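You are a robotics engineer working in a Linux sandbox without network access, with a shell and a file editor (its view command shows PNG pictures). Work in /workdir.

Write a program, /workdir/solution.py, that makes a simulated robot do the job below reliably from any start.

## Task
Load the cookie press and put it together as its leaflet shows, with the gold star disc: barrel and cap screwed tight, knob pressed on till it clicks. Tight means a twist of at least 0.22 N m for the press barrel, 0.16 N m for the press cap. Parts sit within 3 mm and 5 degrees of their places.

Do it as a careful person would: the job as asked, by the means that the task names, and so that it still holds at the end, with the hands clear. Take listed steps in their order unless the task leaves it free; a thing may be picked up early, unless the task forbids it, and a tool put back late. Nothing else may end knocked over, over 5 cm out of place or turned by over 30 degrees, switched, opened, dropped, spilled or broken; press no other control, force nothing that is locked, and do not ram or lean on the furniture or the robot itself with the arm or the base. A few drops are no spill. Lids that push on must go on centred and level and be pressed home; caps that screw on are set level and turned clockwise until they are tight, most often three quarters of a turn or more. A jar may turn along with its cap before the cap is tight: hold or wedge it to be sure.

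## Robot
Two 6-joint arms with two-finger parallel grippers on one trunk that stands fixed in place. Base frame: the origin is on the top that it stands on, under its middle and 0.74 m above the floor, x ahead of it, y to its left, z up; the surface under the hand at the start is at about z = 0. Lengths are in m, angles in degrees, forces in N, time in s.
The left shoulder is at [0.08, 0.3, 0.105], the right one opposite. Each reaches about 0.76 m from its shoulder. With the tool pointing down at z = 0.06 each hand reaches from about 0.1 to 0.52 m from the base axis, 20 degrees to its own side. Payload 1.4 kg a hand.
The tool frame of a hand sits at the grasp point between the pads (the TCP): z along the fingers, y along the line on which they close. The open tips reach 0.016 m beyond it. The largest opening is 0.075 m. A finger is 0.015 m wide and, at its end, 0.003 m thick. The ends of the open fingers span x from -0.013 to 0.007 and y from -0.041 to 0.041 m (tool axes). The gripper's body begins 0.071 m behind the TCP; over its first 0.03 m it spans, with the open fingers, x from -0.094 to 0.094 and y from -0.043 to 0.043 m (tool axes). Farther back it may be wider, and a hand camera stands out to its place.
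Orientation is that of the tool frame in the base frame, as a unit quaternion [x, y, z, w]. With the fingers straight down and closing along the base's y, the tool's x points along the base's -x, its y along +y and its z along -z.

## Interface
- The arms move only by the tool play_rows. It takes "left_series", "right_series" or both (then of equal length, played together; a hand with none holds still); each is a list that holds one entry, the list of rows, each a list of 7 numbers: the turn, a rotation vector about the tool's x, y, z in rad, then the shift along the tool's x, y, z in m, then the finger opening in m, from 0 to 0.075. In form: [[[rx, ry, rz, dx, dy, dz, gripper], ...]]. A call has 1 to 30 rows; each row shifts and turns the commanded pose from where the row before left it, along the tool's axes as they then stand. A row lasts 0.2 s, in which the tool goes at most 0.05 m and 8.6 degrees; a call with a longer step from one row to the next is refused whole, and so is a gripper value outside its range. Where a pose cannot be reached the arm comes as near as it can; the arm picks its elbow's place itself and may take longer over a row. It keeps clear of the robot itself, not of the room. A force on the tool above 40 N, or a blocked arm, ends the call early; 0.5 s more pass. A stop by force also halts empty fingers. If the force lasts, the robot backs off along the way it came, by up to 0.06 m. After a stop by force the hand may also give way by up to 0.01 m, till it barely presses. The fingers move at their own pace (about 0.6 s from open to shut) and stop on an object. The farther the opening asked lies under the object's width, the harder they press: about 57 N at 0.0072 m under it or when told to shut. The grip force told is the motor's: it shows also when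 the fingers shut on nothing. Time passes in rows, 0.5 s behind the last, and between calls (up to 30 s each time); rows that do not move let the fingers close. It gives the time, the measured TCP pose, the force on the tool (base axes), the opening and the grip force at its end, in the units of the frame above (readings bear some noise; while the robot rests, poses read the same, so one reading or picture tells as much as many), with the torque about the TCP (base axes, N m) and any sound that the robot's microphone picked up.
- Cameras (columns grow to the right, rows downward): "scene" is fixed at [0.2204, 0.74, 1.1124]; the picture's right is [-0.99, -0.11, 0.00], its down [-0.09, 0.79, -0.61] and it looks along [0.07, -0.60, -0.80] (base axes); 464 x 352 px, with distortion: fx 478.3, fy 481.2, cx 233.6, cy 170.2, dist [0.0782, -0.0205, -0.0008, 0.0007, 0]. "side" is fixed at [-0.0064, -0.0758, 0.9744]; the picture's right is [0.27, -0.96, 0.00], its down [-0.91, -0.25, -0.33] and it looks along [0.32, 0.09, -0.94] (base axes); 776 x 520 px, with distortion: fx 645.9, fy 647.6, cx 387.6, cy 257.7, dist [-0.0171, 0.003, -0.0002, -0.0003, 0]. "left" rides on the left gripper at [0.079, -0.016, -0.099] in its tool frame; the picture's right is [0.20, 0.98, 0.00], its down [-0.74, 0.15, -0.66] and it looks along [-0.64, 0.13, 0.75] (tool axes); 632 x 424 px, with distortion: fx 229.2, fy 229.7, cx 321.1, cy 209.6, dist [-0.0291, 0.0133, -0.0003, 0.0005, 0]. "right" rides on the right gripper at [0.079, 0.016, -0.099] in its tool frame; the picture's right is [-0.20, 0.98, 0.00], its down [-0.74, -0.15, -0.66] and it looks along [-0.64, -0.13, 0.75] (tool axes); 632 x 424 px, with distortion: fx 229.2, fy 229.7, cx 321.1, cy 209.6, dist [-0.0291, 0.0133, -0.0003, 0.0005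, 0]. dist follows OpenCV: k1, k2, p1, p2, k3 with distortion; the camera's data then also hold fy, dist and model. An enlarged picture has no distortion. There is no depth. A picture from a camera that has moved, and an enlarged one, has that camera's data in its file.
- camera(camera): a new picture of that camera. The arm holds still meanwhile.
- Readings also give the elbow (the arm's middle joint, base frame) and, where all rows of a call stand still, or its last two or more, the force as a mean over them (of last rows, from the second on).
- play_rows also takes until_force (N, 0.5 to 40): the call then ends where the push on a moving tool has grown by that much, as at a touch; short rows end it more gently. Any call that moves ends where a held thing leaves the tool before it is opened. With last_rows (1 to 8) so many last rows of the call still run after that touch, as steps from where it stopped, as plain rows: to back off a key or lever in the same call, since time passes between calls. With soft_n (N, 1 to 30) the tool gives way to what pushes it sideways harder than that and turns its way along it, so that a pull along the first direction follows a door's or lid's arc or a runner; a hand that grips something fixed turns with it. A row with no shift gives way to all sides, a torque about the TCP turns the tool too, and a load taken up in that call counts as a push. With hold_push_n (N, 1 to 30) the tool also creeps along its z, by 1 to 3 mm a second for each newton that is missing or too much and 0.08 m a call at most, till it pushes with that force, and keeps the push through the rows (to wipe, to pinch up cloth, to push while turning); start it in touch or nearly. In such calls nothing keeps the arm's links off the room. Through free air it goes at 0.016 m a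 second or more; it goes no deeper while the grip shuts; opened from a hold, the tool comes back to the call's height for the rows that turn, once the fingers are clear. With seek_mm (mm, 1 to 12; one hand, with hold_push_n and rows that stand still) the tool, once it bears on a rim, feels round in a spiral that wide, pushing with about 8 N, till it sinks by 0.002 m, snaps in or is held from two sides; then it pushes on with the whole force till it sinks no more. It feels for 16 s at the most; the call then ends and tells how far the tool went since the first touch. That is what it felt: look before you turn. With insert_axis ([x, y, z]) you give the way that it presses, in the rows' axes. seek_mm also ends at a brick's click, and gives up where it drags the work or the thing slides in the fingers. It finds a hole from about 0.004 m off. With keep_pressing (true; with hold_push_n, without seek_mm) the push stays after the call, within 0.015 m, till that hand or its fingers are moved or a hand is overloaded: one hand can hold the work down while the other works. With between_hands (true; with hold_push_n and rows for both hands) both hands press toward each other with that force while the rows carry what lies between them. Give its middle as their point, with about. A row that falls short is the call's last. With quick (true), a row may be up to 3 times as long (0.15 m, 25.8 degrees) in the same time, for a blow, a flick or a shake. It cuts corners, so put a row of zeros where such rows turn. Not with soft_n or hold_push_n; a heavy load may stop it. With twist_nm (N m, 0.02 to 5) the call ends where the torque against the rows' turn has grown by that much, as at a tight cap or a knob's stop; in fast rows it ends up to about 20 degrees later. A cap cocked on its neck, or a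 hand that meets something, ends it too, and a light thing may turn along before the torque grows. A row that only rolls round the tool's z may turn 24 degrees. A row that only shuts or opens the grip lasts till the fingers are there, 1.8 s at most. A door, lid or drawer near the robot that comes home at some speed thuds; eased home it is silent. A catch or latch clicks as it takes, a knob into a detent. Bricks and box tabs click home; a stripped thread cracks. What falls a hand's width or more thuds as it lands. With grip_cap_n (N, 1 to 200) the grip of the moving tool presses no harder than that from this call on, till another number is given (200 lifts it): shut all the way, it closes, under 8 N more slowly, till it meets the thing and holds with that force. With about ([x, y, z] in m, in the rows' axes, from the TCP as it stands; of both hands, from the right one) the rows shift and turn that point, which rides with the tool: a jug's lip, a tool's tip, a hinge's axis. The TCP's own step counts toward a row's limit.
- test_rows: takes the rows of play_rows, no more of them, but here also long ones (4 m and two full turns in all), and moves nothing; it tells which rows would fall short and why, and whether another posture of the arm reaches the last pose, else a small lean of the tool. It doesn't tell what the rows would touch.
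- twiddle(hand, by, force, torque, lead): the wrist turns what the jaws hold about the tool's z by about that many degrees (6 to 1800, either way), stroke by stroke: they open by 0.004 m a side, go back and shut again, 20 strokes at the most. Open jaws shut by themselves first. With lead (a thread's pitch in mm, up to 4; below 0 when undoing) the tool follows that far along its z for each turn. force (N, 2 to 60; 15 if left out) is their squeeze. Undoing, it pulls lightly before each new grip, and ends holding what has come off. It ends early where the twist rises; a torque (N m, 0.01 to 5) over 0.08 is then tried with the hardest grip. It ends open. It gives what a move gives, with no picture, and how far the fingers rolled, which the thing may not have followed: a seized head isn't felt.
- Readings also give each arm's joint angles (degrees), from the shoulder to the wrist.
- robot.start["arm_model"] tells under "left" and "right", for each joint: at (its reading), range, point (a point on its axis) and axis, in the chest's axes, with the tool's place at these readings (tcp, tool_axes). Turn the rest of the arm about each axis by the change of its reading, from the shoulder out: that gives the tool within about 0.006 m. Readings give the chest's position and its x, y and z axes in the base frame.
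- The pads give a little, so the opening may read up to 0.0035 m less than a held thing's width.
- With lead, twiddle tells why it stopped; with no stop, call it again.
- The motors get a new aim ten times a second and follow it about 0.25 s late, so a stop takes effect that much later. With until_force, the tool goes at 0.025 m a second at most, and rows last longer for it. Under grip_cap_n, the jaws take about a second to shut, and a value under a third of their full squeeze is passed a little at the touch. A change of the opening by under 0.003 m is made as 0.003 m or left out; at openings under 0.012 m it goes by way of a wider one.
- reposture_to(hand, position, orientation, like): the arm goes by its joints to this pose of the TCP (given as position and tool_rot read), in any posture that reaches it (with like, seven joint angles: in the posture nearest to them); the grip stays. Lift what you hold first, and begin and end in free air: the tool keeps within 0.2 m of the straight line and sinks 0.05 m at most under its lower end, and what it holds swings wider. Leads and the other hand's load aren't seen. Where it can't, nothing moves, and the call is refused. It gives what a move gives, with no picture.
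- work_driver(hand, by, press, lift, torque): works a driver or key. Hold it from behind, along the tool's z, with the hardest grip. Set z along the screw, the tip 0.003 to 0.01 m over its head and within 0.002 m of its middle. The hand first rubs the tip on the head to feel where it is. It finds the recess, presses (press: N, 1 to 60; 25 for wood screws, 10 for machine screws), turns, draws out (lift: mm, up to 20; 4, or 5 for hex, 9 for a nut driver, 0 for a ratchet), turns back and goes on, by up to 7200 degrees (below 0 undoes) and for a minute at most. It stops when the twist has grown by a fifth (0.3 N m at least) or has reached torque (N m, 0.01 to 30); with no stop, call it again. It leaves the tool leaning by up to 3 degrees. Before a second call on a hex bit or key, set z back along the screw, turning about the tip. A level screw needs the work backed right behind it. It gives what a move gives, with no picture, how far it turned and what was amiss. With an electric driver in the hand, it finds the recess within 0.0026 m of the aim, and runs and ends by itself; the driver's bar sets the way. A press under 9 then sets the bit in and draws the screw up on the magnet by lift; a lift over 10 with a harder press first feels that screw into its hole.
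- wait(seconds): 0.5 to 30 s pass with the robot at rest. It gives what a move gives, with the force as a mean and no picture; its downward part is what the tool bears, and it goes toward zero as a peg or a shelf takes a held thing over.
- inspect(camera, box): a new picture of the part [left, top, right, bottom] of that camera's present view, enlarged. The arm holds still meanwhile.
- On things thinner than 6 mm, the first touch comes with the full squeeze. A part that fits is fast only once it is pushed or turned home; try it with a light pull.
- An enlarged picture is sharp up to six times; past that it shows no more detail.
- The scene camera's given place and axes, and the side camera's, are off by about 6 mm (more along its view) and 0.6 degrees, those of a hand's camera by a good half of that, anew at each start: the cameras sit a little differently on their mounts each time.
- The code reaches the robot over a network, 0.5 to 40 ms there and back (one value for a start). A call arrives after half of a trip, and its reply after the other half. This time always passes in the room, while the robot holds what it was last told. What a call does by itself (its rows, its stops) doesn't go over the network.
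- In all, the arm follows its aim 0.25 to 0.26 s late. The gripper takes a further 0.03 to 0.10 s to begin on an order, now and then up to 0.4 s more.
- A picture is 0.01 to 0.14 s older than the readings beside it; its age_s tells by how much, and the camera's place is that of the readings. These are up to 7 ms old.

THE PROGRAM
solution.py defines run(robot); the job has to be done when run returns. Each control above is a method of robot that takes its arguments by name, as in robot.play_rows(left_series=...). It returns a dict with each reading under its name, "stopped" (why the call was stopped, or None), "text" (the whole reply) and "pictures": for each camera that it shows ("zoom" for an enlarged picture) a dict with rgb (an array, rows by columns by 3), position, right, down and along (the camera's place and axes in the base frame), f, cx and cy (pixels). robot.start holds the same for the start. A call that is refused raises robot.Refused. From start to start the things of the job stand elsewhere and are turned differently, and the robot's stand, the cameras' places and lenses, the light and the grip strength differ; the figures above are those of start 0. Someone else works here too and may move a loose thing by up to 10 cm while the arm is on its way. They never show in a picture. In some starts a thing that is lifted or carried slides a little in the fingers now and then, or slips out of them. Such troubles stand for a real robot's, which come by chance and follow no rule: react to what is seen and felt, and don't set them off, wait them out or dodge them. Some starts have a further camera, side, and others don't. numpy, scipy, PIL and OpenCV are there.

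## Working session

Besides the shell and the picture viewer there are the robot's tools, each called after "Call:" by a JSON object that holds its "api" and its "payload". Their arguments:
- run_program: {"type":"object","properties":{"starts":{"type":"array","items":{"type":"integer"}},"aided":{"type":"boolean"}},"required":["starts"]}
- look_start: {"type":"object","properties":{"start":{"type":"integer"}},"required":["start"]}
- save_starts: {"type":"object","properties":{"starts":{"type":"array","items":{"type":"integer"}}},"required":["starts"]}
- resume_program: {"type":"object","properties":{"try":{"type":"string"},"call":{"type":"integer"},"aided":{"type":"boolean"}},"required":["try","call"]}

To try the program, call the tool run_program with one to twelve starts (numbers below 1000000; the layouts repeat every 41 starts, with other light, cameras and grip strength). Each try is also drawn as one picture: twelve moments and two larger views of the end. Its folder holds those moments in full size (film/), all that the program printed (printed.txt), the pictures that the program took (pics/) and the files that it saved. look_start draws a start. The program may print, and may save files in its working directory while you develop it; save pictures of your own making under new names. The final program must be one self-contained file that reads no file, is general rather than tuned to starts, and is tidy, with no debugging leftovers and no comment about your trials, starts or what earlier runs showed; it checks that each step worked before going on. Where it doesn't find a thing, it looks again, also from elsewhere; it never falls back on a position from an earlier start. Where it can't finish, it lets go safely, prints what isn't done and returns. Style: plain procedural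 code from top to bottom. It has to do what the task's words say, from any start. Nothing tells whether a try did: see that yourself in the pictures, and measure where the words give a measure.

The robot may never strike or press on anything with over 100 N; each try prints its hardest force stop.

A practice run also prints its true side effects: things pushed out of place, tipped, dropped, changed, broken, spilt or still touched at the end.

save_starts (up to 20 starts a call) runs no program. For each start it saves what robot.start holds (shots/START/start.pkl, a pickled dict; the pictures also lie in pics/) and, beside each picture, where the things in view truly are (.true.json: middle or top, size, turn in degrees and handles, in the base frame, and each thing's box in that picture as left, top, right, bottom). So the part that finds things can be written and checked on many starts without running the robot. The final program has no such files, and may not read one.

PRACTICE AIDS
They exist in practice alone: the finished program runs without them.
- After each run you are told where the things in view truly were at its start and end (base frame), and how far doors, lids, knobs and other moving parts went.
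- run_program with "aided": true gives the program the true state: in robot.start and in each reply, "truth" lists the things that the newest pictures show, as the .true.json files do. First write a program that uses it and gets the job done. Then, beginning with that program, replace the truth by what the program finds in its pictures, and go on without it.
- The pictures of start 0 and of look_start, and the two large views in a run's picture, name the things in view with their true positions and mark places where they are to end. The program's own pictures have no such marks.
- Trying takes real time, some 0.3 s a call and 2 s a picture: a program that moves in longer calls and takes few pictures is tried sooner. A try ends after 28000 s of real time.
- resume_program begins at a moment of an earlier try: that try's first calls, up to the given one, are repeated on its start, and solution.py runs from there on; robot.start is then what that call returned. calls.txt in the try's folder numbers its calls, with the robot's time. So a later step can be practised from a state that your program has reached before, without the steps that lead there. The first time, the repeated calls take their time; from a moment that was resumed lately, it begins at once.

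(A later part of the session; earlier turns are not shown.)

```bash
cd /workdir && cat src/e_act.py
```

```text
# ---------------------------------------------------------------- picking up and putting down

# For each part: the heights at which it may be gripped, its width there, and the squeeze in N.
GRIPS = {
    "gold disc": ((8.5, 10), 45.6, 20),
    "barrel": ((92, 80, 68), 47.3, 60),
    "brown dough": ((20, 22, 15), 39, 20),
    "cream dough": ((20, 22, 15), 39, 20),
    "pink dough": ((20, 22, 15), 39, 20),
    "plunger": ((58, 48, 32), 11, 30),
    "cap": ((12, 14, 4), 56.9, 60),
    "collar": ((12, 14), 26, 20),
    "knob": ((20, 22, 24, 17), 38, 50),
}
SOFT = ("brown dough", "cream dough", "pink dough")  # these are squashed by 4 mm and no more
EITHER_WAY_UP = (*SOFT, "gold disc", "collar")
PAD = 8.0          # from the tool's origin to the middle of the pads
STAND_OFF = 45.0   # how far back the hand stands to look before and after it grips
ROLLS = np.arange(0.0, 360.0, 10.0)
# With a positive lean the camera sees past the held part's side, down to where it is to go.
FITTING_LEANS = np.array([10, 17, 24, 31, 38, 45])
ALL_LEANS = np.r_[-66, -59, -52, -45, -38, -30, -20, -10, 0, FITTING_LEANS, 52, 60, 68]
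SIDEWAYS_LEANS = np.outer([-1, 1], [75, 90, 105, 120, 128, 135, 142, 150]).ravel()


def opening_for(name):
    return min(75.0, GRIPS[name][1] + 18)


def grasp_poses(height, leans):
    """The tool in a part's frame, with the pads at this height and leaning about their line."""
    return shift(height * Z) @ spin(Y, 180.0 - leans) @ shift(-PAD * Z)


def posture_costs(hand, stages, gap):
    """What it costs to pass through these tool poses, listed stage by stage; infinite if it can't."""
    joints = joints_for(hand, np.array(stages))
    slack = np.minimum(joint_room(joints), np.nan_to_num(joints[..., 2]) - 30).min(axis=0)
    costs = np.full(slack.shape, np.inf)
    usable = slack > 4
    if usable.any():
        joints = joints[:, usable]
        room = room_around(hand, joints, gap).min(axis=0)
        awkward = ((joints[0] - [0, 20, 90, 55, 0, 0]) / [120, 70, 90, 110, 70, 130]) ** 2
        costs[usable] = np.where(room.min(axis=-1) > 0, np.exp(-room / 6).sum(axis=-1) / 2
                                 + 8 / slack[usable] + awkward.sum(axis=-1), np.inf)
    return costs


def plan_grasp(name, goal_stages, goal_costs, leans):
    """The best hand, pose and grasp for taking a part to one of these goals, or None."""
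    poses = [shift(max(-lowest_point(name, places[name]), 0) * Z) @ places[name]]
    if name in EITHER_WAY_UP:
        poses.append(poses[0] @ shift(LENGTH[name] * Z) @ spin(X, 180))
        poses = [pose for pose in poses if axis_of(pose)[2] > -0.5]
    poses = np.concatenate([pose @ spin(Z, ROLLS) for pose in poses])
    best, plan = np.inf, None
    for hand in job["free"]:
        for rank, height in enumerate(GRIPS[name][0]):
            grasps = grasp_poses(height, leans)
            tools = poses @ grasps[:, None]
            picks = posture_costs(hand, [tools, tools @ shift(-STAND_OFF * Z), shift(STAND_OFF * Z) @ tools],
                                  opening_for(name))
            picks += 6 * tools[..., 2, 1] ** 2 + job["failures"] * job["random"].uniform(0, 1.5, picks.shape)
            possible = np.isfinite(picks).any(axis=1)
            if possible.any():
                grasps, picks = grasps[possible], picks[possible]
                stages = [goals @ grasps[:, None] for goals in goal_stages]
                puts = posture_costs(hand, [*stages, stages[0] @ shift(-STAND_OFF * Z)], opening_for(name))
                puts += goal_costs + 6 * stages[0][..., 2, 1] ** 2
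                costs = picks.min(axis=1) + puts.min(axis=1) + ((leans[possible].clip(-70, 70) - 22) / 40) ** 2 + rank
                k = costs.argmin()
                if costs[k] < best:
                    best, plan = costs[k], (hand, poses[picks[k].argmin()], grasps[k])
    print("  plan", name, plan and (plan[0], joints_for(plan[0], plan[1] @ plan[2]).round().tolist(), round(atan(plan[2][0, 2], -plan[2][2, 2])), round(origin(plan[2], PAD)[2])), round(best, 1))  # DEV
    return plan


def nearest_like(pose, reference):
    """The same pose of a round part, rolled about its axis to be as near the reference as can be."""
    return shift(origin(pose)) @ swing(axis_of(reference), axis_of(pose)) @ shift(-origin(reference)) @ reference


def search(name):
    """Find a part again: from where the busy hand is, then from the views over the table."""
    last = origin(places.get(name, tool_pose(job["busy"]))) * [1, 1, 0]
    if name != "foot":
        places.pop(name, None)
    views = [(hand, posture(hand, view)) for hand in job["free"] for view in VIEWS + FURTHER_VIEWS]
    eyes = [true_links(hand, joints)[3] @ MOUNT[hand] @ spin(X, 20) for hand, joints in views]
    order = np.argsort([angle_between(axis_of(eye), last - origin(eye)) + norm(last - origin(eye)) / 8
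                        for eye in eyes])
    best, best_rating = None, 0.0
    for hand, joints in [(job["busy"], None)] + [views[k] for k in order]:
        if joints is not None:
            if clearance(hand, joints, arms[hand]["gap"]) < 15:
                continue
            travel(hand, joints)
        for pose, rating in detect(without_leaflet(overview(hand)), name):
            if rating > best_rating and is_resting(name, pose) and not is_taken(name, pose):
                best, best_rating = pose, rating
        if best_rating > 0.62:
            break
    if best is None:
        raise Trouble(f"the {name} is nowhere to be seen")
    places[name] = best
    print("  found", name, origin(best), axis_of(best), round(best_rating, 2))  # DEV


def look_at_held(hand, spread):
    """Measure how the part sits in the fingers; it is trouble if it no longer does."""
    name, grasp = arms[hand]["held"]
    tool, width = tool_pose(hand), GRIPS[name][1]
    if abs(arms[hand]["gap"] + 1.5 - width) < 4.5:
        picture = close_up(hand, origin(tool @ grasp, LENGTH[name] / 2), np.hypot(RADIUS[name], LENGTH[name] / 2) + 10)
        if name in SOFT:
            picture["eye"] = tool @ np.diag([1, width / (arms[hand]["gap"] + 0.7), 1, 1]) @ inv(tool) @ picture["eye"]
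        for distance, angle in (spread, (5, 12)):
            pose, rating = fit_shape(picture, alone(name), tool @ grasp, (distance, angle))
            if rating < 0.55 or norm(origin(inv(tool) @ pose) - origin(grasp)) > 1: print("  held", name, round(rating, 2), origin(inv(tool) @ pose), axis_of(inv(tool) @ pose), "was", origin(grasp), "gap %.1f" % arms[hand]["gap"])  # DEV
            if rating > 0.5:
                arms[hand]["held"] = name, nearest_like(inv(tool) @ pose, grasp)
                return held_pose(hand)
    raise Trouble(f"the {name} is not in the fingers")


def held_pose(hand):
    return tool_pose(hand) @ arms[hand]["held"][1]


def grip(hand, name):
    set_fingers(hand, GRIPS[name][1] - 4 if name in SOFT else 0, GRIPS[name][2])
    arms[hand]["held"] = name, inv(tool_pose(hand)) @ places.pop(name)


def take(name, hand, pose, grasp):
    """Grip a part as planned; False if it is no longer where the plan had it."""
    travel(hand, joints_for(hand, pose @ grasp @ shift(-STAND_OFF * Z)))
    set_fingers(hand, opening_for(name))
    for spread, distance in (((4, 6), 24), ((2, 3), 0)):
        seen, rating = look_closely(hand, alone(name), pose, spread)
        print("  see", name, round(rating, 2), origin(seen) - origin(pose), round(angle_between(axis_of(seen), axis_of(pose)), 1))  # DEV
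        if rating < 0.48:
            draw_back(hand, 25)
            search(name)
            return False
        places[name] = seen = nearest_like(seen, pose)
        if norm(origin(seen) - origin(pose)) > 12 or angle_between(axis_of(seen), axis_of(pose)) > 12:
            return False
        pose = seen
        slide(hand, pose @ grasp @ shift(-distance * Z), 1.0 + distance / 24, 6)
    grip(hand, name)
    return True


def lift(hand):
    slide(hand, shift(STAND_OFF * Z) @ tool_pose(hand), 5)
    look_at_held(hand, (2, 5))


def draw_back(hand, distance=STAND_OFF):
    slide(hand, tool_pose(hand) @ shift(-distance * Z), 5)
    zero_strain(hand)


def release(hand):
    name = arms[hand]["held"][0]
    relax(hand)
    places[name], arms[hand]["held"] = held_pose(hand), None
    set_fingers(hand, GRIPS[name][1] + 3, GRIPS[name][2])
    set_fingers(hand, opening_for(name))


def lower(hand, start, depth):
    """Go gently straight down from a pose, by this much or till it bears; how far it got."""
    depths = np.linspace(0, depth, int(depth / 2) + 2)[1:]
    for first in range(0, len(depths), 3):
        some = depths[first:first + 3]
        stopped = drive(hand, joints_for(hand, shift(-some[:, None] * Z) @ start), 3)
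        if stopped:
            raise Trouble(f"the {hand} hand was stopped on its way down: {stopped}")
        reached = origin(start)[2] - origin(tool_pose(hand))[2]
        if some[-1] - reached > 6:
            break
    print("  lower %.1f" % depth, origin(tool_pose(hand)) - origin(start), load_at(hand, origin(start)))  # DEV
    return reached


def free_spots(name, near):
    """A few places on the bare table that have room about them, and what it costs to use them."""
    spots = np.array([(x, y, 5.0) for x in range(160, 480, 20) for y in range(-420, 440, 20)])
    room = room_at(spots) - RADIUS[name]
    hands = ("right",) if name == "knob" else HANDS
    reach = np.min([abs(norm(spots - base_of(hand), axis=1) - 320) for hand in hands], axis=0)
    costs = 6 * np.exp(-room / 25) + (reach / 120) ** 2 + norm(spots - near, axis=1) / 300
    costs += 6 * np.exp(-(norm(spots - origin(places["foot"]), axis=1) / 110) ** 2)
    costs[(room < 12) | (spots[:, 0] < 260) & (abs(abs(spots[:, 1]) - 300) < 120)] = np.inf
    chosen = []
    for k in np.argsort(costs):
        if all(norm(spots[k] - spots[other]) > 70 for other in chosen) and len(chosen) < 7:
            chosen.append(k)
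    return spots[chosen] * [1, 1, 0], costs[chosen]


def table_goals(name, pose, upright):
    """Poses for a part on free spots, upright or lying so that it can be stood up next; their costs."""
    spots, costs = free_spots(name, origin(pose))
    tilts = (0,) if upright else (-82, 82, -94, 94) if name == "knob" else (-92, 92)
    turns = np.concatenate([spin(Z, ROLLS[::1 if upright else 2]) @ spin(Y, tilt) for tilt in tilts])
    turns = turns @ shift(-LENGTH[name] / 2 * Z)
    goals = shift(spots)[:, None] @ shift(-lowest_point(name, turns)[:, None] * Z) @ turns
    costs = costs[:, None] - 10 * axis_of(turns)[:, 2]
    if not upright:
        grasps = spin(Z, [0, 180]) @ grasp_poses(GRIPS[name][0][0], np.array([-52, 52]))[:, None]
        tools = goals @ grasps.reshape(-1, 1, 1, 4, 4)
        costs = costs + np.min([posture_costs(hand, [tools, tools @ shift(-STAND_OFF * Z)], opening_for(name))
                                for hand in job["free"]], axis=(0, 1)).clip(0, 20)
    return goals.reshape(-1, 4, 4), costs.ravel()


def carry(hand, stages, costs):
    """Bring the held part to the first stage of the best of these goals; the index of that goal."""
    name, grasp = arms[hand]["held"]
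    tools = [poses @ inv(grasp) for poses in stages]
    arms[hand]["held"] = None
    costs = costs + posture_costs(hand, [*tools, tools[1] @ shift(-STAND_OFF * Z)], opening_for(name))
    arms[hand]["held"] = name, grasp
    best = np.argmin(costs + 6 * tools[1][:, 2, 1] ** 2)
    if np.isinf(costs[best]):
        raise Trouble(f"the {hand} hand has no way to set the {name} down")
    travel(hand, joints_for(hand, tools[0][best]))
    return best


def put_down(hand):
    """Set the held part down on a free spot of the table, and see where it has come to rest."""
    name = arms[hand]["held"][0]
    goals, costs = map(np.concatenate, zip(*(table_goals(name, held_pose(hand), upright) for upright in (True, False))))
    goal = goals[carry(hand, [shift(STAND_OFF * Z) @ goals, shift(2 * Z) @ goals], costs)]
    look_at_held(hand, (2, 4))
    start = shift(6 * Z) @ goal @ inv(arms[hand]["held"][1])
    slide(hand, start, 2, 8)
    lower(hand, start, 12)
    release(hand)
    draw_back(hand)
    places[name], rating = look_closely(hand, alone(name), places[name], (4, 8))
    print("  stood", name, round(rating, 2), origin(places[name]), axis_of(places[name]))  # DEV
    if rating < 0.55:
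        search(name)


def stand_up(name):
    """Move a part to a free spot: upright or, where one grasp can't do that, on its side."""
    for upright, leans in ((True, ALL_LEANS), (False, SIDEWAYS_LEANS)):
        goals, costs = table_goals(name, places[name], upright)
        plan = plan_grasp(name, [shift(2 * Z) @ goals, shift(STAND_OFF * Z) @ goals], costs, leans)
        if plan:
            if take(name, *plan):
                lift(plan[0])
                put_down(plan[0])
            return
    raise Trouble(f"no hand can take the {name}")
```

```bash
cd /workdir && cat src/f_build.py src/g_knob.py src/h_run.py src/x_dev.py src/y_run.py
```

```text
# ---------------------------------------------------------------- building the press

LIFT = 19.0  # the plunger is held this far off the dough while the knob is pressed on
FOOT, MOUTH, CAP, COLLAR, ROD = ("foot", 0), ("mouth", 117), ("cap", 119), ("collar", 135), ("rod", 148)
# The leaflet's steps: the height of each part's seat, the height at which it first meets the
# press, and the pieces of the press that it is aimed by.
STEPS = {
    "gold disc": (20, 34, (FOOT,)),
    "barrel": (24, 34, (FOOT,)),
    "brown dough": (24, 129, (MOUTH,)),
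    "cream dough": (48, 129, (MOUTH,)),
    "pink dough": (72, 129, (MOUTH,)),
    "plunger": (96, 129, (MOUTH,)),
    "cap": (119, 179, (MOUTH, ROD)),
    "collar": (135, 179, (CAP, ROD)),
    "knob": (168, 179 + LIFT, (CAP, COLLAR, ("rod", 148 + LIFT))),
}
DROPPED_IN = ("gold disc", *SOFT)        # the fingers can't follow these into the bore
TWISTS = {"barrel": 0.22, "cap": 0.16}   # N m
THREAD = 6.0                             # a screwed part first rests this far above its seat


def set_press(pose):
    for name, height in job["stack"].items():
        places[name] = shift(origin(pose) + height * Z)


def picture_of_press(hand, shape, spread):
    low, high, radius = extent(shape)
    size = np.hypot(radius, (high - low) / 2) + 2 * spread + 4
    picture = close_up(hand, origin(places["foot"], (low + high) / 2), size)
    if picture is None:
        raise Trouble("the press is out of view")
    if arms[hand]["held"]:
        rings = [(r * cos(turn), r * sin(turn), z)
                 for r, z, edge in SECTIONS[arms[hand]["held"][0]] for turn in range(0, 360, 20)]
        cover(picture, apply(held_pose(hand), np.array(rings)))
    return picture


def look_at_press(hand, shape, spread):
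    """Measure the pose of the press from some pieces of it; a rod among them has the last word."""
    picture, high = picture_of_press(hand, shape, spread), extent(shape)[1]
    press, rating = fit_shape(picture, shape, places["foot"], (spread, 0.7))
    print("  press", shape[0][0], round(rating, 2), origin(press), np.degrees(axis_of(press)[:2]))  # DEV
    if rating < 0.38:
        raise Trouble("the press is not where it was")
    set_press(shift(origin(press, high) - high * Z))
    if shape[-1][0] == "rod":
        expected = press
        for spread, widths in (((2.0, 0.3), (12, 8, 5)), ((0.8, 0.3), (3, 2))):
            press = polish(picture, shape[-1:], press, expected, spread, widths)[0]
    return press


def aim(hand, name, level, tolerance, spread, beyond=0.0):
    """Bring the held part over the axis of the press, or so far beyond it as the camera sees it."""
    shape = STEPS[name][2]
    top = extent(shape)[1]
    for _ in range(6):
        held = look_at_held(hand, (1, 1.5))
        press = look_at_press(hand, shape, spread)
        axis = unit(axis_of(press) + Z)
        away = unit((origin(held) - origin(eye_pose(hand))) * [1, 1, 0])
        target = origin(press, top) + (level - top) * axis + beyond * away
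        error, tilt = target - origin(held), angle_between(axis_of(held), axis)
        print("  aim", level, error, round(tilt, 2))  # DEV
        goal = shift(target) @ swing(axis_of(held), axis) @ shift(-origin(held)) @ tool_pose(hand)
        if norm(error[:2]) < tolerance and abs(error[2]) < 2 * tolerance and tilt < tolerance:
            break
        slide(hand, goal, 0.8 * tolerance)
        spread = 1.5
    return goal


def stages_for(name):
    """The poses that a part passes through over the press, for each way round that it may be."""
    seat, mouth = STEPS[name][:2]
    lowest = mouth + 3 if name in DROPPED_IN else seat + (LIFT if name == "knob" else 2)
    goals = shift(origin(places["foot"], lowest)) @ spin(Z, ROLLS)
    turned = [goals @ spin(Z, -80)] if name in TWISTS else []
    return [shift((mouth + 22 - lowest) * Z) @ goals, goals, *turned]


def plan_fitting(name):
    """A grasp with which a part can go straight onto the press, or None."""
    if name not in places:
        search(name)
    upward = axis_of(places[name])[2]
    if (abs(upward) if name in EITHER_WAY_UP else upward) < 0.75:
        return None
    hovers, goals, *turned = stages_for(name)
    return plan_grasp(name, [goals, hovers, *turned], 0, FITTING_LEANS)


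def take_for_fitting(name):
    """Grip a part so that it can be fitted, standing it up first if need be; the hand."""
    for _ in range(7):
        plan = plan_fitting(name)
        if plan is None:
            stand_up(name)
        elif take(name, *plan):
            return plan[0]
    raise Trouble(f"the {name} could not be picked up")


def finger_reach(hand):
    """The height, on the held part's axis, of the lowest corner of the fingers."""
    tips = np.array([(x, 0, 16) for x in (-7, 7)])
    return apply(inv(arms[hand]["held"][1]), tips)[:, 2].min()


def set_on(name):
    """Fetch a part and lower it into or onto the press; the hand, which still holds it."""
    seat, mouth, shape = STEPS[name]
    hand = take_for_fitting(name)
    lift(hand)
    carry(hand, stages_for(name)[:2], 0)
    aim(hand, name, mouth + 14, 2.0, 4)
    for beyond in (0.0, 0.0, -1.3, 1.3, -2.6, 2.6):
        level = mouth + 3 + max(-finger_reach(hand), 0)
        start = aim(hand, name, level, 1.2 if name in DROPPED_IN else 0.9, 1.5, beyond)
        if name in DROPPED_IN:
            way, further = level - mouth - 1.5 + finger_reach(hand), 0
        else:
            way, further = level - seat - THREAD * (name in TWISTS) - LIFT * (name == "knob"), 4
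        is_in = lower(hand, start, way + further) > way - 5
        if name == "barrel":
            held = look_at_held(hand, (1, 1.5))
            is_in = origin(inv(look_at_press(hand, shape, 1.5)) @ held)[2] < mouth - 2
        if is_in:
            return hand
        slide(hand, shift(3 * Z) @ start, 3)
    raise Trouble(f"the {name} won't go in")


def height_over_seat(hand, name):
    """How far a part stands above its seat on the press; infinite if it isn't seen there."""
    part = ((name, STEPS[name][0]),)
    rest = tuple(piece for piece in job["stack"].items() if piece[0] != name)
    picture = picture_of_press(hand, rest + part, 2)
    press = fit_shape(picture, rest + part, places["foot"], (3, 0.7))[0]
    offsets = np.array([(0, y, z) for y in np.arange(-2, 2.1, 0.5) for z in np.arange(-8, 8.1, 0.5)])
    poses, width = press @ shift(offsets), max(picture["focal"] / 300, 1.2)
    below, above = (rate_poses(picture, rest + part, poses, width, 1.5, pieces) for pieces in (rest, part))
    is_painted = has_paint(picture, name, poses[above.argmax()] @ shift(STEPS[name][0] * Z))
    print("  height", name, origin(press), "rest %.2f %.2f" % (below.max(), np.median(below)), offsets[below.argmax()][1:], "part %.2f %.2f" % (above.max(), np.median(above)), offsets[above.argmax()][1:], "paint %.2f" % is_painted)  # DEV
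    if above.max() < 0.45 or name == "gold disc" and is_painted < 0.2:
        return np.inf
    return (offsets[above.argmax()] - offsets[below.argmax()])[2]


def is_seated(hand, name):
    """Whether a part that has left the fingers is in its place; else note if it lies askew on top."""
    seat, mouth = STEPS[name][:2]
    places.pop(name, None)
    if -4.5 < height_over_seat(hand, name) < 4.5 + THREAD * (name in TWISTS):
        return True
    top = min(mouth, 179)
    guesses = places["foot"] @ shift(np.linspace(max(seat + 8, top - 40), top, 5)[:, None] * Z)
    picture = close_up(hand, origin(guesses[2], LENGTH[name] / 2), LENGTH[name] / 2 + 55)
    if picture:
        pose, rating = fit_shape(picture, alone(name), guesses, (6, 15))
        print("  askew", name, round(rating, 2), origin(pose), axis_of(pose), has_paint(picture, name, pose))  # DEV
        if rating > 0.62 and has_paint(picture, name, pose) > 0.3 and origin(pose)[2] > seat + 6:
            places[name] = pose
    return False


def add_to_press(name):
    job["stack"][name] = STEPS[name][0]
    set_press(places["foot"])


def fit_loose(name):
    """Set a part in. If it isn't seen in its seat, it may have ended up elsewhere."""
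    hand = set_on(name)
    release(hand)
    draw_back(hand)
    if not is_seated(hand, name) and (name in places or attempt(search, name)):
        raise Trouble(f"the {name} is not in its seat")
    add_to_press(name)


# ---------------------------------------------------------------- screwing

def arc(hand, tool, centre, way, push):
    """Commands that carry the tool round an upright axis, pushing down, as far as there is room."""
    turns = spin(Z, way * np.arange(0.0, 131, 5))
    path = joints_for(hand, shift(centre) @ turns @ shift(-centre) @ tool)
    path = path[np.cumprod(joint_room(path) > 3) > 0]
    if len(path) == 0:
        raise Trouble(f"the {hand} arm has no room to turn")
    body = len(UPPER_BALLS) + len(FORE_BALLS) + len(WRIST_BALLS) + len(PALM_BALLS) + 1
    room = room_around(hand, path, 75)[:, :body].min(axis=1)
    commands = np.array([pushing(hand, joints, centre, -push * Z) for joints in path])
    usable = (joint_room(commands) > 3) & (room > min(room[0] - 1, 0))
    return commands[:max(np.cumprod(usable).sum(), 1)]


def turn_stroke(hand, push, enough):
    """Turn the held part clockwise till the arm's reach ends, the twist is enough or the foot
    starts to wander; the twist reached. The push keeps the foot from turning along."""
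    centre = origin(tool_pose(hand), PAD)
    path = arc(hand, tool_pose(hand), centre, -1, push)
    twists = [0.0]
    while len(path):
        count = 4 if twists[-1] < 0.12 else 2
        stopped = drive(hand, path[:count], 6)
        if stopped:
            raise Trouble(f"the turn was stopped: {stopped}")
        path, pads = path[count:], origin(tool_pose(hand), PAD)
        twists.append((job["reply"][hand + "_wrist_torque"][2] - load_at(hand, pads)[5] - 0.05) / 2)
        if min(twists[-2:]) > enough or twists[-1] > enough + 0.15 or norm((pads - centre)[:2]) > 9:
            break
    print("  stroke", push, len(path), np.array(twists[1:]), pads - centre)  # DEV
    return max(min(twists[-2:]), twists[-1] - 0.15)


def regrip(hand, name, grasp):
    """Swing the open hand back round a part on the press and grip it anew."""
    top = origin(places[name], LENGTH[name])
    upright = nearest_like(shift(top - LENGTH[name] * Z), tool_pose(hand) @ inv(grasp))
    back = arc(hand, upright @ grasp, top, 1, 0)
    drive(hand, back[:max(len(back) - 1, 1)], 10)
    zero_strain(hand)
    pose, rating = look_closely(hand, alone(name), upright, (2, 2))
    print("  regrip", round(rating, 2), origin(pose))  # DEV
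    if rating < 0.45:
        raise Trouble(f"the {name} is not where it was let go")
    bottom = origin(pose, LENGTH[name]) - LENGTH[name] * Z
    set_press(shift([*bottom[:2], origin(places["foot"])[2]]))
    places[name] = nearest_like(shift(bottom), tool_pose(hand) @ inv(grasp))
    slide(hand, places[name] @ grasp, 1)
    grip(hand, name)
    relax(hand)


def fit_screwed(name):
    """Set a part on, unless it is on already, and turn it stroke by stroke till it is tight."""
    hand = take_for_fitting(name) if name in job["stack"] else set_on(name)
    job["stack"][name] = STEPS[name][0]
    grasp, push, enough = inv(arms[hand]["held"][1]), 18, TWISTS[name] + 0.14
    for stroke in range(14):
        twist = turn_stroke(hand, push, enough)
        release(hand)
        set_fingers(hand, 75)
        if twist > TWISTS[name] - 0.05 or stroke > 5:
            set_press(shift([*origin(places[name], LENGTH[name])[:2], origin(places["foot"])[2]]))
            if height_over_seat(hand, name) < 2.6:
                if twist > enough or push >= 26 and twist > TWISTS[name] + 0.04:
                    draw_back(hand)
                    return
                push = min(push + 4, 30)
        regrip(hand, name, grasp)
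    raise Trouble(f"the {name} does not get tight")


# ---------------------------------------------------------------- the knob

PINCH_HEIGHT, PIN_HEIGHT = 158.5, 178.0


def best_approach(hand, height, leans, rises):
    """The easiest pose, in the frame of the press, to take hold of its axis at this height."""
    grasps = (spin(Z, ROLLS) @ grasp_poses(height, np.array(leans))[:, None]).reshape(-1, 4, 4)
    tools = places["foot"] @ grasps
    stages = [shift(rise * Z) @ tools @ shift(-back * Z) for rise in rises for back in (0, STAND_OFF)]
    costs = posture_costs(hand, stages, 36) + job["failures"] * job["random"].uniform(0, 1, len(tools))
    if np.isinf(costs.min()):
        raise Trouble(f"the {hand} hand can't get at the press")
    return grasps[costs.argmin()]


def close_in(hand, grasp, shape, width, force):
    """Bring the fingers to a pose in the frame of the press, looking on the way, and shut them."""
    for distance in (22, 0):
        look_at_press(hand, shape, 3)
        slide(hand, places["foot"] @ grasp @ shift(-distance * Z), 1.0, 6)
    set_fingers(hand, 0, force)
    if not -4 < arms[hand]["gap"] - width < 4:
        raise Trouble(f"the plunger is not in the {hand} hand's fingers")


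def hold_plunger_up(pinch):
    """The right hand lifts the plunger by its pin, and the left pinches the rod above the collar."""
    pin = best_approach("right", PIN_HEIGHT, (24, 31, 38, 45, 52), (0, LIFT))
    arms["left"]["post"] = joints_for("left", places["foot"] @ pinch @ shift(-STAND_OFF * Z))
    travel("left", arms["left"]["post"])
    set_fingers("left", 36)
    travel("right", joints_for("right", places["foot"] @ pin @ shift(-STAND_OFF * Z)))
    set_fingers("right", 30)
    close_in("right", pin, (CAP, COLLAR, ROD), 7.5, 30)
    slide("right", shift(LIFT * Z) @ tool_pose("right"), 1.0, 5)
    close_in("left", pinch, (CAP,), 10.8, 200)
    relax("left")
    arms["left"]["post"], job["free"] = arms["left"]["joints"], ("right",)
    job["stack"]["plunger"] += LIFT
    set_press(places["foot"])
    relax("right")
    set_fingers("right", 30)
    draw_back("right")


def let_go_of_rod():
    relax("left")
    set_fingers("left", 36)
    arms["left"]["post"], job["free"] = posture("left", PARKED), HANDS
    job["stack"]["plunger"] = STEPS["plunger"][0]
    draw_back("left")


def press_home(hand):
    """Push the held knob down, harder and harder, till it is heard to click."""
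    joints, point = arms[hand]["joints"], origin(held_pose(hand))
    for force in range(4, 40, 3):
        stopped = drive(hand, [pushing(hand, joints, point, -force * Z)], 3)
        if any(sound in str(job["reply"].get("heard")) for sound in ("snap", "click")):
            print("  click at", force, load_at(hand, point))  # DEV
            relax(hand)
            return
        if stopped:
            break
    raise Trouble("the knob did not click")


def fit_knob(name):
    """Pressing the knob on would crush the dough, so the left hand takes the push off the plunger."""
    for _ in range(6):
        pinch = best_approach("left", PINCH_HEIGHT, (82, 90), (0,))
        if name not in places:
            search(name)
        arms["left"]["post"], job["free"] = joints_for("left", places["foot"] @ pinch), ("right",)
        is_ready = origin(places[name])[2] < 100 and plan_fitting(name) is not None
        if is_ready:
            break
        arms["left"]["post"], job["free"] = posture("left", PARKED), HANDS
        stand_up(name)
    else:
        raise Trouble("the right hand can't get at the knob")
    hold_plunger_up(pinch)
    press_home(set_on(name))
    job["stack"][name] = STEPS[name][0]
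    let_go_of_rod()
    lower("right", tool_pose("right"), LIFT)
    release("right")
    draw_back("right")
    if not abs(height_over_seat("right", name)) < 3.5:
        print("the knob clicked, but is not seen at its height")


# ---------------------------------------------------------------- the job

def get_clear(hand, name):
    """Open the fingers and draw back or, with the part still in them, lift it off the press."""
    relax(hand)
    if arms[hand]["held"] and name not in job["stack"] and attempt(look_at_held, hand, (3, 8)):
        bottom = origin(held_pose(hand))
        if is_at_press(hand) and bottom[2] < STEPS[name][1] + 15:
            slide(hand, shift((STEPS[name][1] + 22 - bottom[2]) * Z) @ tool_pose(hand), 5)
        return
    arms[hand]["held"] = None
    set_fingers(hand, max(opening_for(name), arms[hand]["opening"]))
    if clearance(hand, arms[hand]["joints"], arms[hand]["gap"]) < 20:
        draw_back(hand)


def is_at_press(hand):
    return norm((origin(tool_pose(hand)) - origin(places["foot"]))[:2]) < 80


def find_press():
    search("foot")
    set_press(places["foot"])


def check_press(hand):
    """Make sure of where the press stands, and search for it if it has been moved."""
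    shape = (CAP,) if "cap" in job["stack"] else (MOUTH,) if "barrel" in job["stack"] else (FOOT,)
    if attempt(look_at_press, hand, shape, 5):
        return True
    find_press()
    return False


def visit_press(hand):
    for _ in range(2):
        view = best_approach(hand, extent(tuple(job["stack"].items()))[1] + 10, (17, 24, 31, 38), (0,))
        travel(hand, joints_for(hand, places["foot"] @ view @ shift(-STAND_OFF * Z)))
        if check_press(hand):
            return
    raise Trouble("the press is lost from sight")


def recover(name):
    """After trouble, get back to empty hands and see what has become of the press and the part."""
    hand = job["busy"]
    attempt(get_clear, hand, name)
    if job["free"] != HANDS:
        attempt(let_go_of_rod)
    if arms[hand]["held"]:
        if is_at_press(hand):
            check_press(hand)
        put_down(hand)
    if name not in places or is_at_press(hand):
        visit_press(hand)
    if name not in places and name not in job["stack"] and is_seated(hand, name):
        add_to_press(name)
        if name == "knob":  # it sits on the pin, but has not clicked
            del job["stack"][name]


def fit(name):
    """Do one step of the leaflet, trying again after trouble; whether it is done."""
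    step = fit_knob if name == "knob" else fit_screwed if name in TWISTS else fit_loose
    for job["failures"] in range(6):
        if not any(arms[hand]["held"] for hand in HANDS) and attempt(step, name):
            return True
        attempt(recover, name)
        if name in job["stack"] and name not in TWISTS:
            return True
    return False


def let_go(hand):
    """Lower what the hand holds till it bears on something, and open the fingers."""
    relax(hand)
    lower(hand, tool_pose(hand), max(lowest_point(arms[hand]["held"][0], held_pose(hand)), 0) + 4)
    release(hand)
    draw_back(hand)


def park(hand):
    if arms[hand]["held"]:
        attempt(let_go, hand)
    job["busy"], arms[hand]["post"] = hand, posture(hand, PARKED)
    travel(hand, arms[hand]["post"])


def run(robot):
    begin(robot)
    to_do = list(STEPS)
    if attempt(survey) and ("foot" in places or attempt(find_press)):
        set_press(places["foot"])
        mark("surveyed")  # DEV
        while to_do and fit(to_do[0]):
            mark(to_do[0])  # DEV
            to_do.pop(0)
    for hand in sorted(HANDS, key=lambda hand: hand != job["busy"]):
        attempt(park, hand)
    print("not done: " + ", ".join(to_do) if to_do else "the cookie press is loaded and put together")


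# ---- development only
import pickle, time, traceback
np.set_printoptions(precision=2, suppress=True, linewidth=200)
LOG = {"pics": [], "plays": [], "marks": []}
CALLS = [0]
import builtins
DEVLOG = open('dev.txt', 'w')
def print(*a):
    builtins.print(*a, file=DEVLOG, flush=True)
    if not str(a[0]).startswith((' ', '==')): builtins.print('[%d]' % CALLS[0], *a)
class Spy:
    def __init__(s, r): s.r = r; s.start = r.start; s.Refused = r.Refused
    def __getattr__(s, k):
        f = getattr(s.r, k)
        def g(**kw):
            CALLS[0] += 1; r = f(**kw)
            if k == 'inspect':
                z = r['pictures']['zoom']; h = kw['camera']
                LOG['pics'].append(dict(call=CALLS[0], hand=h, box=kw['box'], q=arms[h]['joints'], gap=arms[h]['gap'], f=z['f'], cx=z['cx'], cy=z['cy'], tag=job.get('tag'), foot=places.get('foot'), held=arms[h]['held'], by=[f.name for f in traceback.extract_stack()[-7:-1]]))
            else:
                LOG['plays'].append((CALLS[0], k, kw, {a: b for a, b in r.items() if a != 'pictures'}))
                if r.get('stopped') or r.get('heard') or 'short' in r.get('text', '') and k != 'test_rows': print('  [%d] %s | %s' % (CALLS[0], r.get('stopped'), notes(r)))
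            return r
        return g
def mark(tag):
    job['tag'] = tag
    st = pickle.dumps(({k: v for k, v in job.items() if k not in ('robot', 'reply')}, arms, places))
    LOG['marks'].append((CALLS[0], tag, st)); print('== call', CALLS[0], tag, 'cpu %.0f' % time.process_time())
def dump(): pickle.dump(LOG, open('log.pkl', 'wb'))
def restore(robot, run, tag):
    L = pickle.load(open('/workdir/runs/%s/log.pkl' % run, 'rb')); c, _, st = [m for m in L['marks'] if m[1] == tag][-1]
    j, a, p = pickle.loads(st); begin(Spy(robot)); job.update(j); [arms[h].update(a[h]) for h in HANDS]; places.update(p); job['stack'] = dict(job['stack']); CALLS[0] = c; take_readings(robot.start)
def show(hand, tag=''):
    r = job['reply']; T = tool_pose(hand)
    print('   ', tag, 'tcp', origin(T).round(1), 'Fz', r[hand + '_ft_force'][2], 'Mz', r[hand + '_wrist_torque'][2], 'load', load_at(hand, origin(T, PAD)), notes(r))
def peek(point, half=22, cam='scene'):
    p = job['robot'].r.start['pictures'].get(cam) if 'pictures' in job['robot'].r.start else None
    c = dict(scene=([220.4, 740, 1112.4], [-0.99, -0.11, 0], [-0.09, 0.79, -0.61], [0.07, -0.6, -0.8], 479, 233.6, 170.2), side=([-6.4, -75.8, 974.4], [.27, -.96, 0], [-.91, -.25, -.33], [.32, .09, -.94], 646, 387.6, 257.7))[cam]
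    d = np.array(point) - c[0]; z = d @ c[3]; u, v = c[5] + c[4] * (d @ c[1]) / z, c[6] + c[4] * (d @ c[2]) / z
    CALLS[0] += 1; z = job['robot'].r.inspect(camera=cam, box=[int(u - 1.4 * half), int(v - half), int(u + 1.4 * half), int(v + half)])['pictures']['zoom']
    cv2.imwrite('peek%04d.png' % CALLS[0], z['rgb'][:, :, ::-1])
def notes(r): return ' / '.join(l for l in r['text'].split('\n') if not l.startswith(('time:', 'left_', 'right_', 'chest')) and 'joints allow' not in l)[:260]
real_run = run
def run(robot):
    try: real_run(Spy(robot))
    except Exception: print(traceback.format_exc()[-700:])
    mark('end'); dump()
```

Call:
{"api": "run_program", "payload": {"starts": [1,2,3,5]}}

```text
start 1: the program ran to its end; ended at 945 s after 920 calls; force stops 0; side effects: none; picture: runs/036_start1/film.png
truly, at the start (base frame, m): cookie press foot middle [0.31, -0.078, 0.017], turned -36.0 degrees; gold star disc middle [0.355, 0.08, 0.02], turned -90.0 degrees; brown dough round middle [0.413, 0.008, 0.012], turned 14.0 degrees; cream dough round middle [0.31, 0.16, 0.022], turned 58.0 degrees; pink dough round middle [0.318, 0.231, 0.012], turned 109.0 degrees; press plunger middle [0.502, -0.268, 0.045], turned -91.0 degrees; orange stop collar middle [0.395, -0.274, 0.017], turned -10.0 degrees; press barrel middle [0.221, -0.49, 0.026], turned 37.0 degrees; press cap middle [0.331, -0.245, 0.018], turned -169.0 degrees; plunger knob middle [0.439, -0.374, 0.015], turned -15.0 degrees; press parts board middle [0.354, -0.282, 0.005], turned -87.0 degrees; dough board middle [0.355, 0.12, 0.009], turned -90.0 degrees; black cross disc middle [0.437, 0.08, 0.02], turned -90.0 degrees; silver sun disc middle [0.273, 0.08, 0.02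], turned -90.0 degrees; cookie press leaflet middle [0.621, -0.09, 0.133], turned -90.0 degrees
truly, at the end (base frame, m): cookie press foot middle [0.301, -0.071, 0.017], turned -126.0 degrees; gold star disc middle [0.3, -0.071, 0.022], turned 160.0 degrees; brown dough round middle [0.303, -0.071, 0.036], turned -7.0 degrees; cream dough round middle [0.302, -0.071, 0.06], turned 10.0 degrees; pink dough round middle [0.302, -0.072, 0.084], turned 103.0 degrees; press plunger middle [0.302, -0.071, 0.137], turned -60.0 degrees; orange stop collar middle [0.302, -0.071, 0.142], turned 31.0 degrees; press barrel middle [0.301, -0.071, 0.076], turned 77.0 degrees; press cap middle [0.301, -0.071, 0.127], turned 25.0 degrees; plunger knob middle [0.302, -0.071, 0.183], turned 102.0 degrees; press parts board middle [0.354, -0.282, 0.005], turned -87.0 degrees; dough board middle [0.355, 0.12, 0.009], turned -90.0 degrees; silver sun disc middle [0.273, 0.08, 0.02], turned -90.0 degrees; black cross disc middle [0.437, 0.08, 0.02], turned -90.0 degrees
[920] the cookie press is loaded and put together

start 2: the program ran to its end; ended at 1054 s after 938 calls; force stops 0; side effects: none; picture: runs/036_start2/film.png
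truly, at the start (base frame, m): cookie press foot middle [0.338, 0.023, 0.017], turned 29.0 degrees; gold star disc middle [0.355, 0.18, 0.02], turned -90.0 degrees; brown dough round middle [0.278, 0.331, 0.012], turned 26.0 degrees; cream dough round middle [0.335, 0.269, 0.022], turned 82.0 degrees; pink dough round middle [0.466, 0.102, 0.012], turned -94.0 degrees; press plunger middle [0.325, -0.327, 0.042], turned -161.0 degrees; orange stop collar middle [0.35, -0.23, 0.017], turned -90.0 degrees; press barrel middle [0.451, -0.303, 0.026], turned 6.0 degrees; press cap middle [0.384, -0.142, 0.018], turned -113.0 degrees; plunger knob middle [0.18, -0.115, 0.015], turned -31.0 degrees; dough board middle [0.355, 0.22, 0.009], turned -90.0 degrees; black cross disc middle [0.437, 0.18, 0.02], turned -90.0 degrees; press parts board middle [0.355, -0.18, 0.005], turned -90.0 degrees; silver sun disc middle [0.273, 0.18, 0.02], turned -90.0 degrees; cookie press leaflet middle [0.61, 0.012, 0.133], turned -88.0 degrees
truly, at the end (base frame, m): cookie press foot middle [0.34, 0.029, 0.017], turned 0.0 degrees; gold star disc middle [0.34, 0.028, 0.022], turned -136.0 degrees; brown dough round middle [0.341, 0.029, 0.036], turned -83.0 degrees; cream dough round middle [0.341, 0.029, 0.06], turned 72.0 degrees; pink dough round middle [0.34, 0.028, 0.084], turned -107.0 degrees; press plunger middle [0.34, 0.029, 0.137], turned -95.0 degrees; orange stop collar middle [0.339, 0.029, 0.142], turned -60.0 degrees; press barrel middle [0.34, 0.029, 0.076], turned -123.0 degrees; press cap middle [0.34, 0.029, 0.127], turned 80.0 degrees; plunger knob middle [0.34, 0.029, 0.183], turned -32.0 degrees; dough board middle [0.355, 0.22, 0.009], turned -90.0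 degrees; silver sun disc middle [0.273, 0.18, 0.02], turned -90.0 degrees; press parts board middle [0.355, -0.18, 0.005], turned -90.0 degrees; black cross disc middle [0.437, 0.18, 0.02], turned -90.0 degrees; yellow t-shirt middle [0.147, -0.794, 0.026], its own corners (two of the hem, then the upper outer ends) [[0.033, -0.815, 0.002], [0.114, -0.815, 0.001], [0.165, -0.737, 0.004], [0.151, -0.799, 0.027]], the middle of its top edge [0.058, -0.759, 0.004], 23% lying open
[465] trouble: the cream dough is nowhere to be seen
[938] the cookie press is loaded and put together

start 3: the program ran to its end; ended at 2222 s after 1908 calls; force stops 0; side effects: none; picture: runs/036_start3/film.png
truly, at the start (base frame, m): cookie press foot middle [0.387, 0.031, 0.017], turned -38.0 degrees; gold star disc middle [0.367, 0.173, 0.02], turned -86.0 degrees; brown dough round middle [0.459, 0.278, 0.022], turned 124.0 degrees; cream dough round middle [0.361, 0.252, 0.022], turned -86.0 degrees; pink dough round middle [0.196, 0.135, 0.012], turned -58.0 degrees; press plunger middle [0.273, 0.007, 0.042], turned -43.0 degrees; orange stop collar middle [0.316, -0.23, 0.017], turned 116.0 degrees; press barrel middle [0.459, -0.19, 0.034], turned 120.0 degrees; press cap middle [0.35, -0.145, 0.018], turned -90.0 degrees; plunger knob middle [0.169, -0.15, 0.015], turned 79.0 degrees; dough board middle [0.364, 0.212, 0.009], turned -86.0 degrees; black cross disc middle [0.448, 0.179, 0.02], turned -86.0 degrees; press parts board middle [0.355, -0.18, 0.005], turned -90.0 degrees; silver sun disc middle [0.285, 0.167, 0.02], turned -86.0 degrees; cookie press leaflet middle [0.627, 0.02, 0.133], turned -90.0 degrees
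truly, at the end (base frame, m): cookie press foot middle [0.21, -0.342, 0.017], turned 151.0 degrees; gold star disc middle [0.21, -0.341, 0.022], turned 101.0 degrees; brown dough round middle [0.36, 0.398, 0.012], turned -12.0 degrees; cream dough round middle [0.361, 0.252, 0.022], turned -86.0 degrees; pink dough round middle [0.196, 0.135, 0.012], turned -58.0 degrees; press plunger middle [0.272, 0.006, 0.042], turned -42.0 degrees; orange stop collar middle [0.316, -0.23, 0.017], turned 116.0 degrees; press barrel middle [0.21, -0.342, 0.076], turned -44.0 degrees; press cap middle [0.35, -0.145, 0.018], turned -90.0 degrees; plunger knob middle [0.169, -0.15, 0.015], turned 79.0 degrees; dough board middle [0.364, 0.212, 0.009], turned -86.0 degrees; silver sun disc middle [0.285, 0.167, 0.02], turned -86.0 degrees; press parts board middle [0.355, -0.18, 0.005], turned -90.0 degrees; black cross disc middle [0.448, 0.179, 0.02], turned -86.0 degrees; yellow t-shirt middle [0.147, -0.794, 0.026], its own corners (two of the hem, then the upper outer ends) [[0.033, -0.815, 0.002], [0.114, -0.815, 0.001], [0.165, -0.737, 0.004], [0.151, -0.799, 0.027]], the middle of its top edge [0.058, -0.759, 0.004], 23% lying open
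[211] trouble: the gold disc is nowhere to be seen
[291] trouble: the press is not where it was
[296] trouble: the press is not where it was
[321] trouble: the right arm finds no way
[335] trouble: the right arm finds no way
[338] trouble: the barrel is not in the fingers
[344] trouble: the press is not where it was
[391] trouble: the foot is nowhere to be seen
[534] trouble: the barrel is nowhere to be seen
[538] trouble: the press is not where it was
[540] trouble: the left hand can't get at the press
[586] trouble: the barrel is nowhere to be seen
[941] trouble: the brown dough could not be picked up
[1139] trouble: the brown dough could not be picked up
[1327] trouble: the brown dough could not be picked up
[1522] trouble: the brown dough could not be picked up
[1716] trouble: the brown dough could not be picked up
[1904] trouble: the brown dough could not be picked up
[1908] not done: brown dough, cream dough, pink dough, plunger, cap, collar, knob

start 5: the program ran to its end; ended at 1048 s after 929 calls; force stops 0; side effects: none; picture: runs/036_start5/film.png
truly, at the start (base frame, m): cookie press foot middle [0.315, -0.041, 0.017], turned 93.0 degrees; gold star disc middle [0.303, 0.124, 0.02], turned -88.0 degrees; brown dough round middle [0.4, 0.021, 0.012], turned -105.0 degrees; cream dough round middle [0.301, 0.204, 0.022], turned -88.0 degrees; pink dough round middle [0.438, 0.274, 0.012], turned 131.0 degrees; press plunger middle [0.404, -0.117, 0.045], turned -58.0 degrees; orange stop collar middle [0.3, -0.28, 0.017], turned -90.0 degrees; press barrel middle [0.418, -0.356, 0.03], turned -95.0 degrees; press cap middle [0.3, -0.195, 0.018], turned -90.0 degrees; plunger knob middle [0.144, -0.201, 0.019], turned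 -95.0 degrees; press parts board middle [0.305, -0.23, 0.005], turned -90.0 degrees; black cross disc middle [0.385, 0.126, 0.02], turned -88.0 degrees; dough board middle [0.302, 0.164, 0.009], turned -88.0 degrees; silver sun disc middle [0.221, 0.121, 0.02], turned -88.0 degrees; cookie press leaflet middle [0.562, -0.053, 0.133], turned -87.0 degrees
truly, at the end (base frame, m): cookie press foot middle [0.317, -0.024, 0.017], turned 10.0 degrees; gold star disc middle [0.317, -0.024, 0.022], turned 175.0 degrees; brown dough round middle [0.318, -0.024, 0.036], turned -143.0 degrees; cream dough round middle [0.317, -0.023, 0.06], turned -131.0 degrees; pink dough round middle [0.317, -0.023, 0.084], turned 62.0 degrees; press plunger middle [0.317, -0.023, 0.137], turned -104.0 degrees; orange stop collar middle [0.317, -0.024, 0.142], turned 139.0 degrees; press barrel middle [0.317, -0.024, 0.076], turned -61.0 degrees; press cap middle [0.317, -0.024, 0.127], turned 64.0 degrees; plunger knob middle [0.317, -0.023, 0.183], turned 75.0 degrees; press parts board middle [0.305, -0.23, 0.005], turned -90.0 degrees; dough board middle [0.302, 0.164, 0.009], turned -88.0 degrees; silver sun disc middle [0.221, 0.121, 0.02], turned -88.0 degrees; black cross disc middle [0.385, 0.126, 0.02], turned -88.0 degrees
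[929] the cookie press is loaded and put together
```

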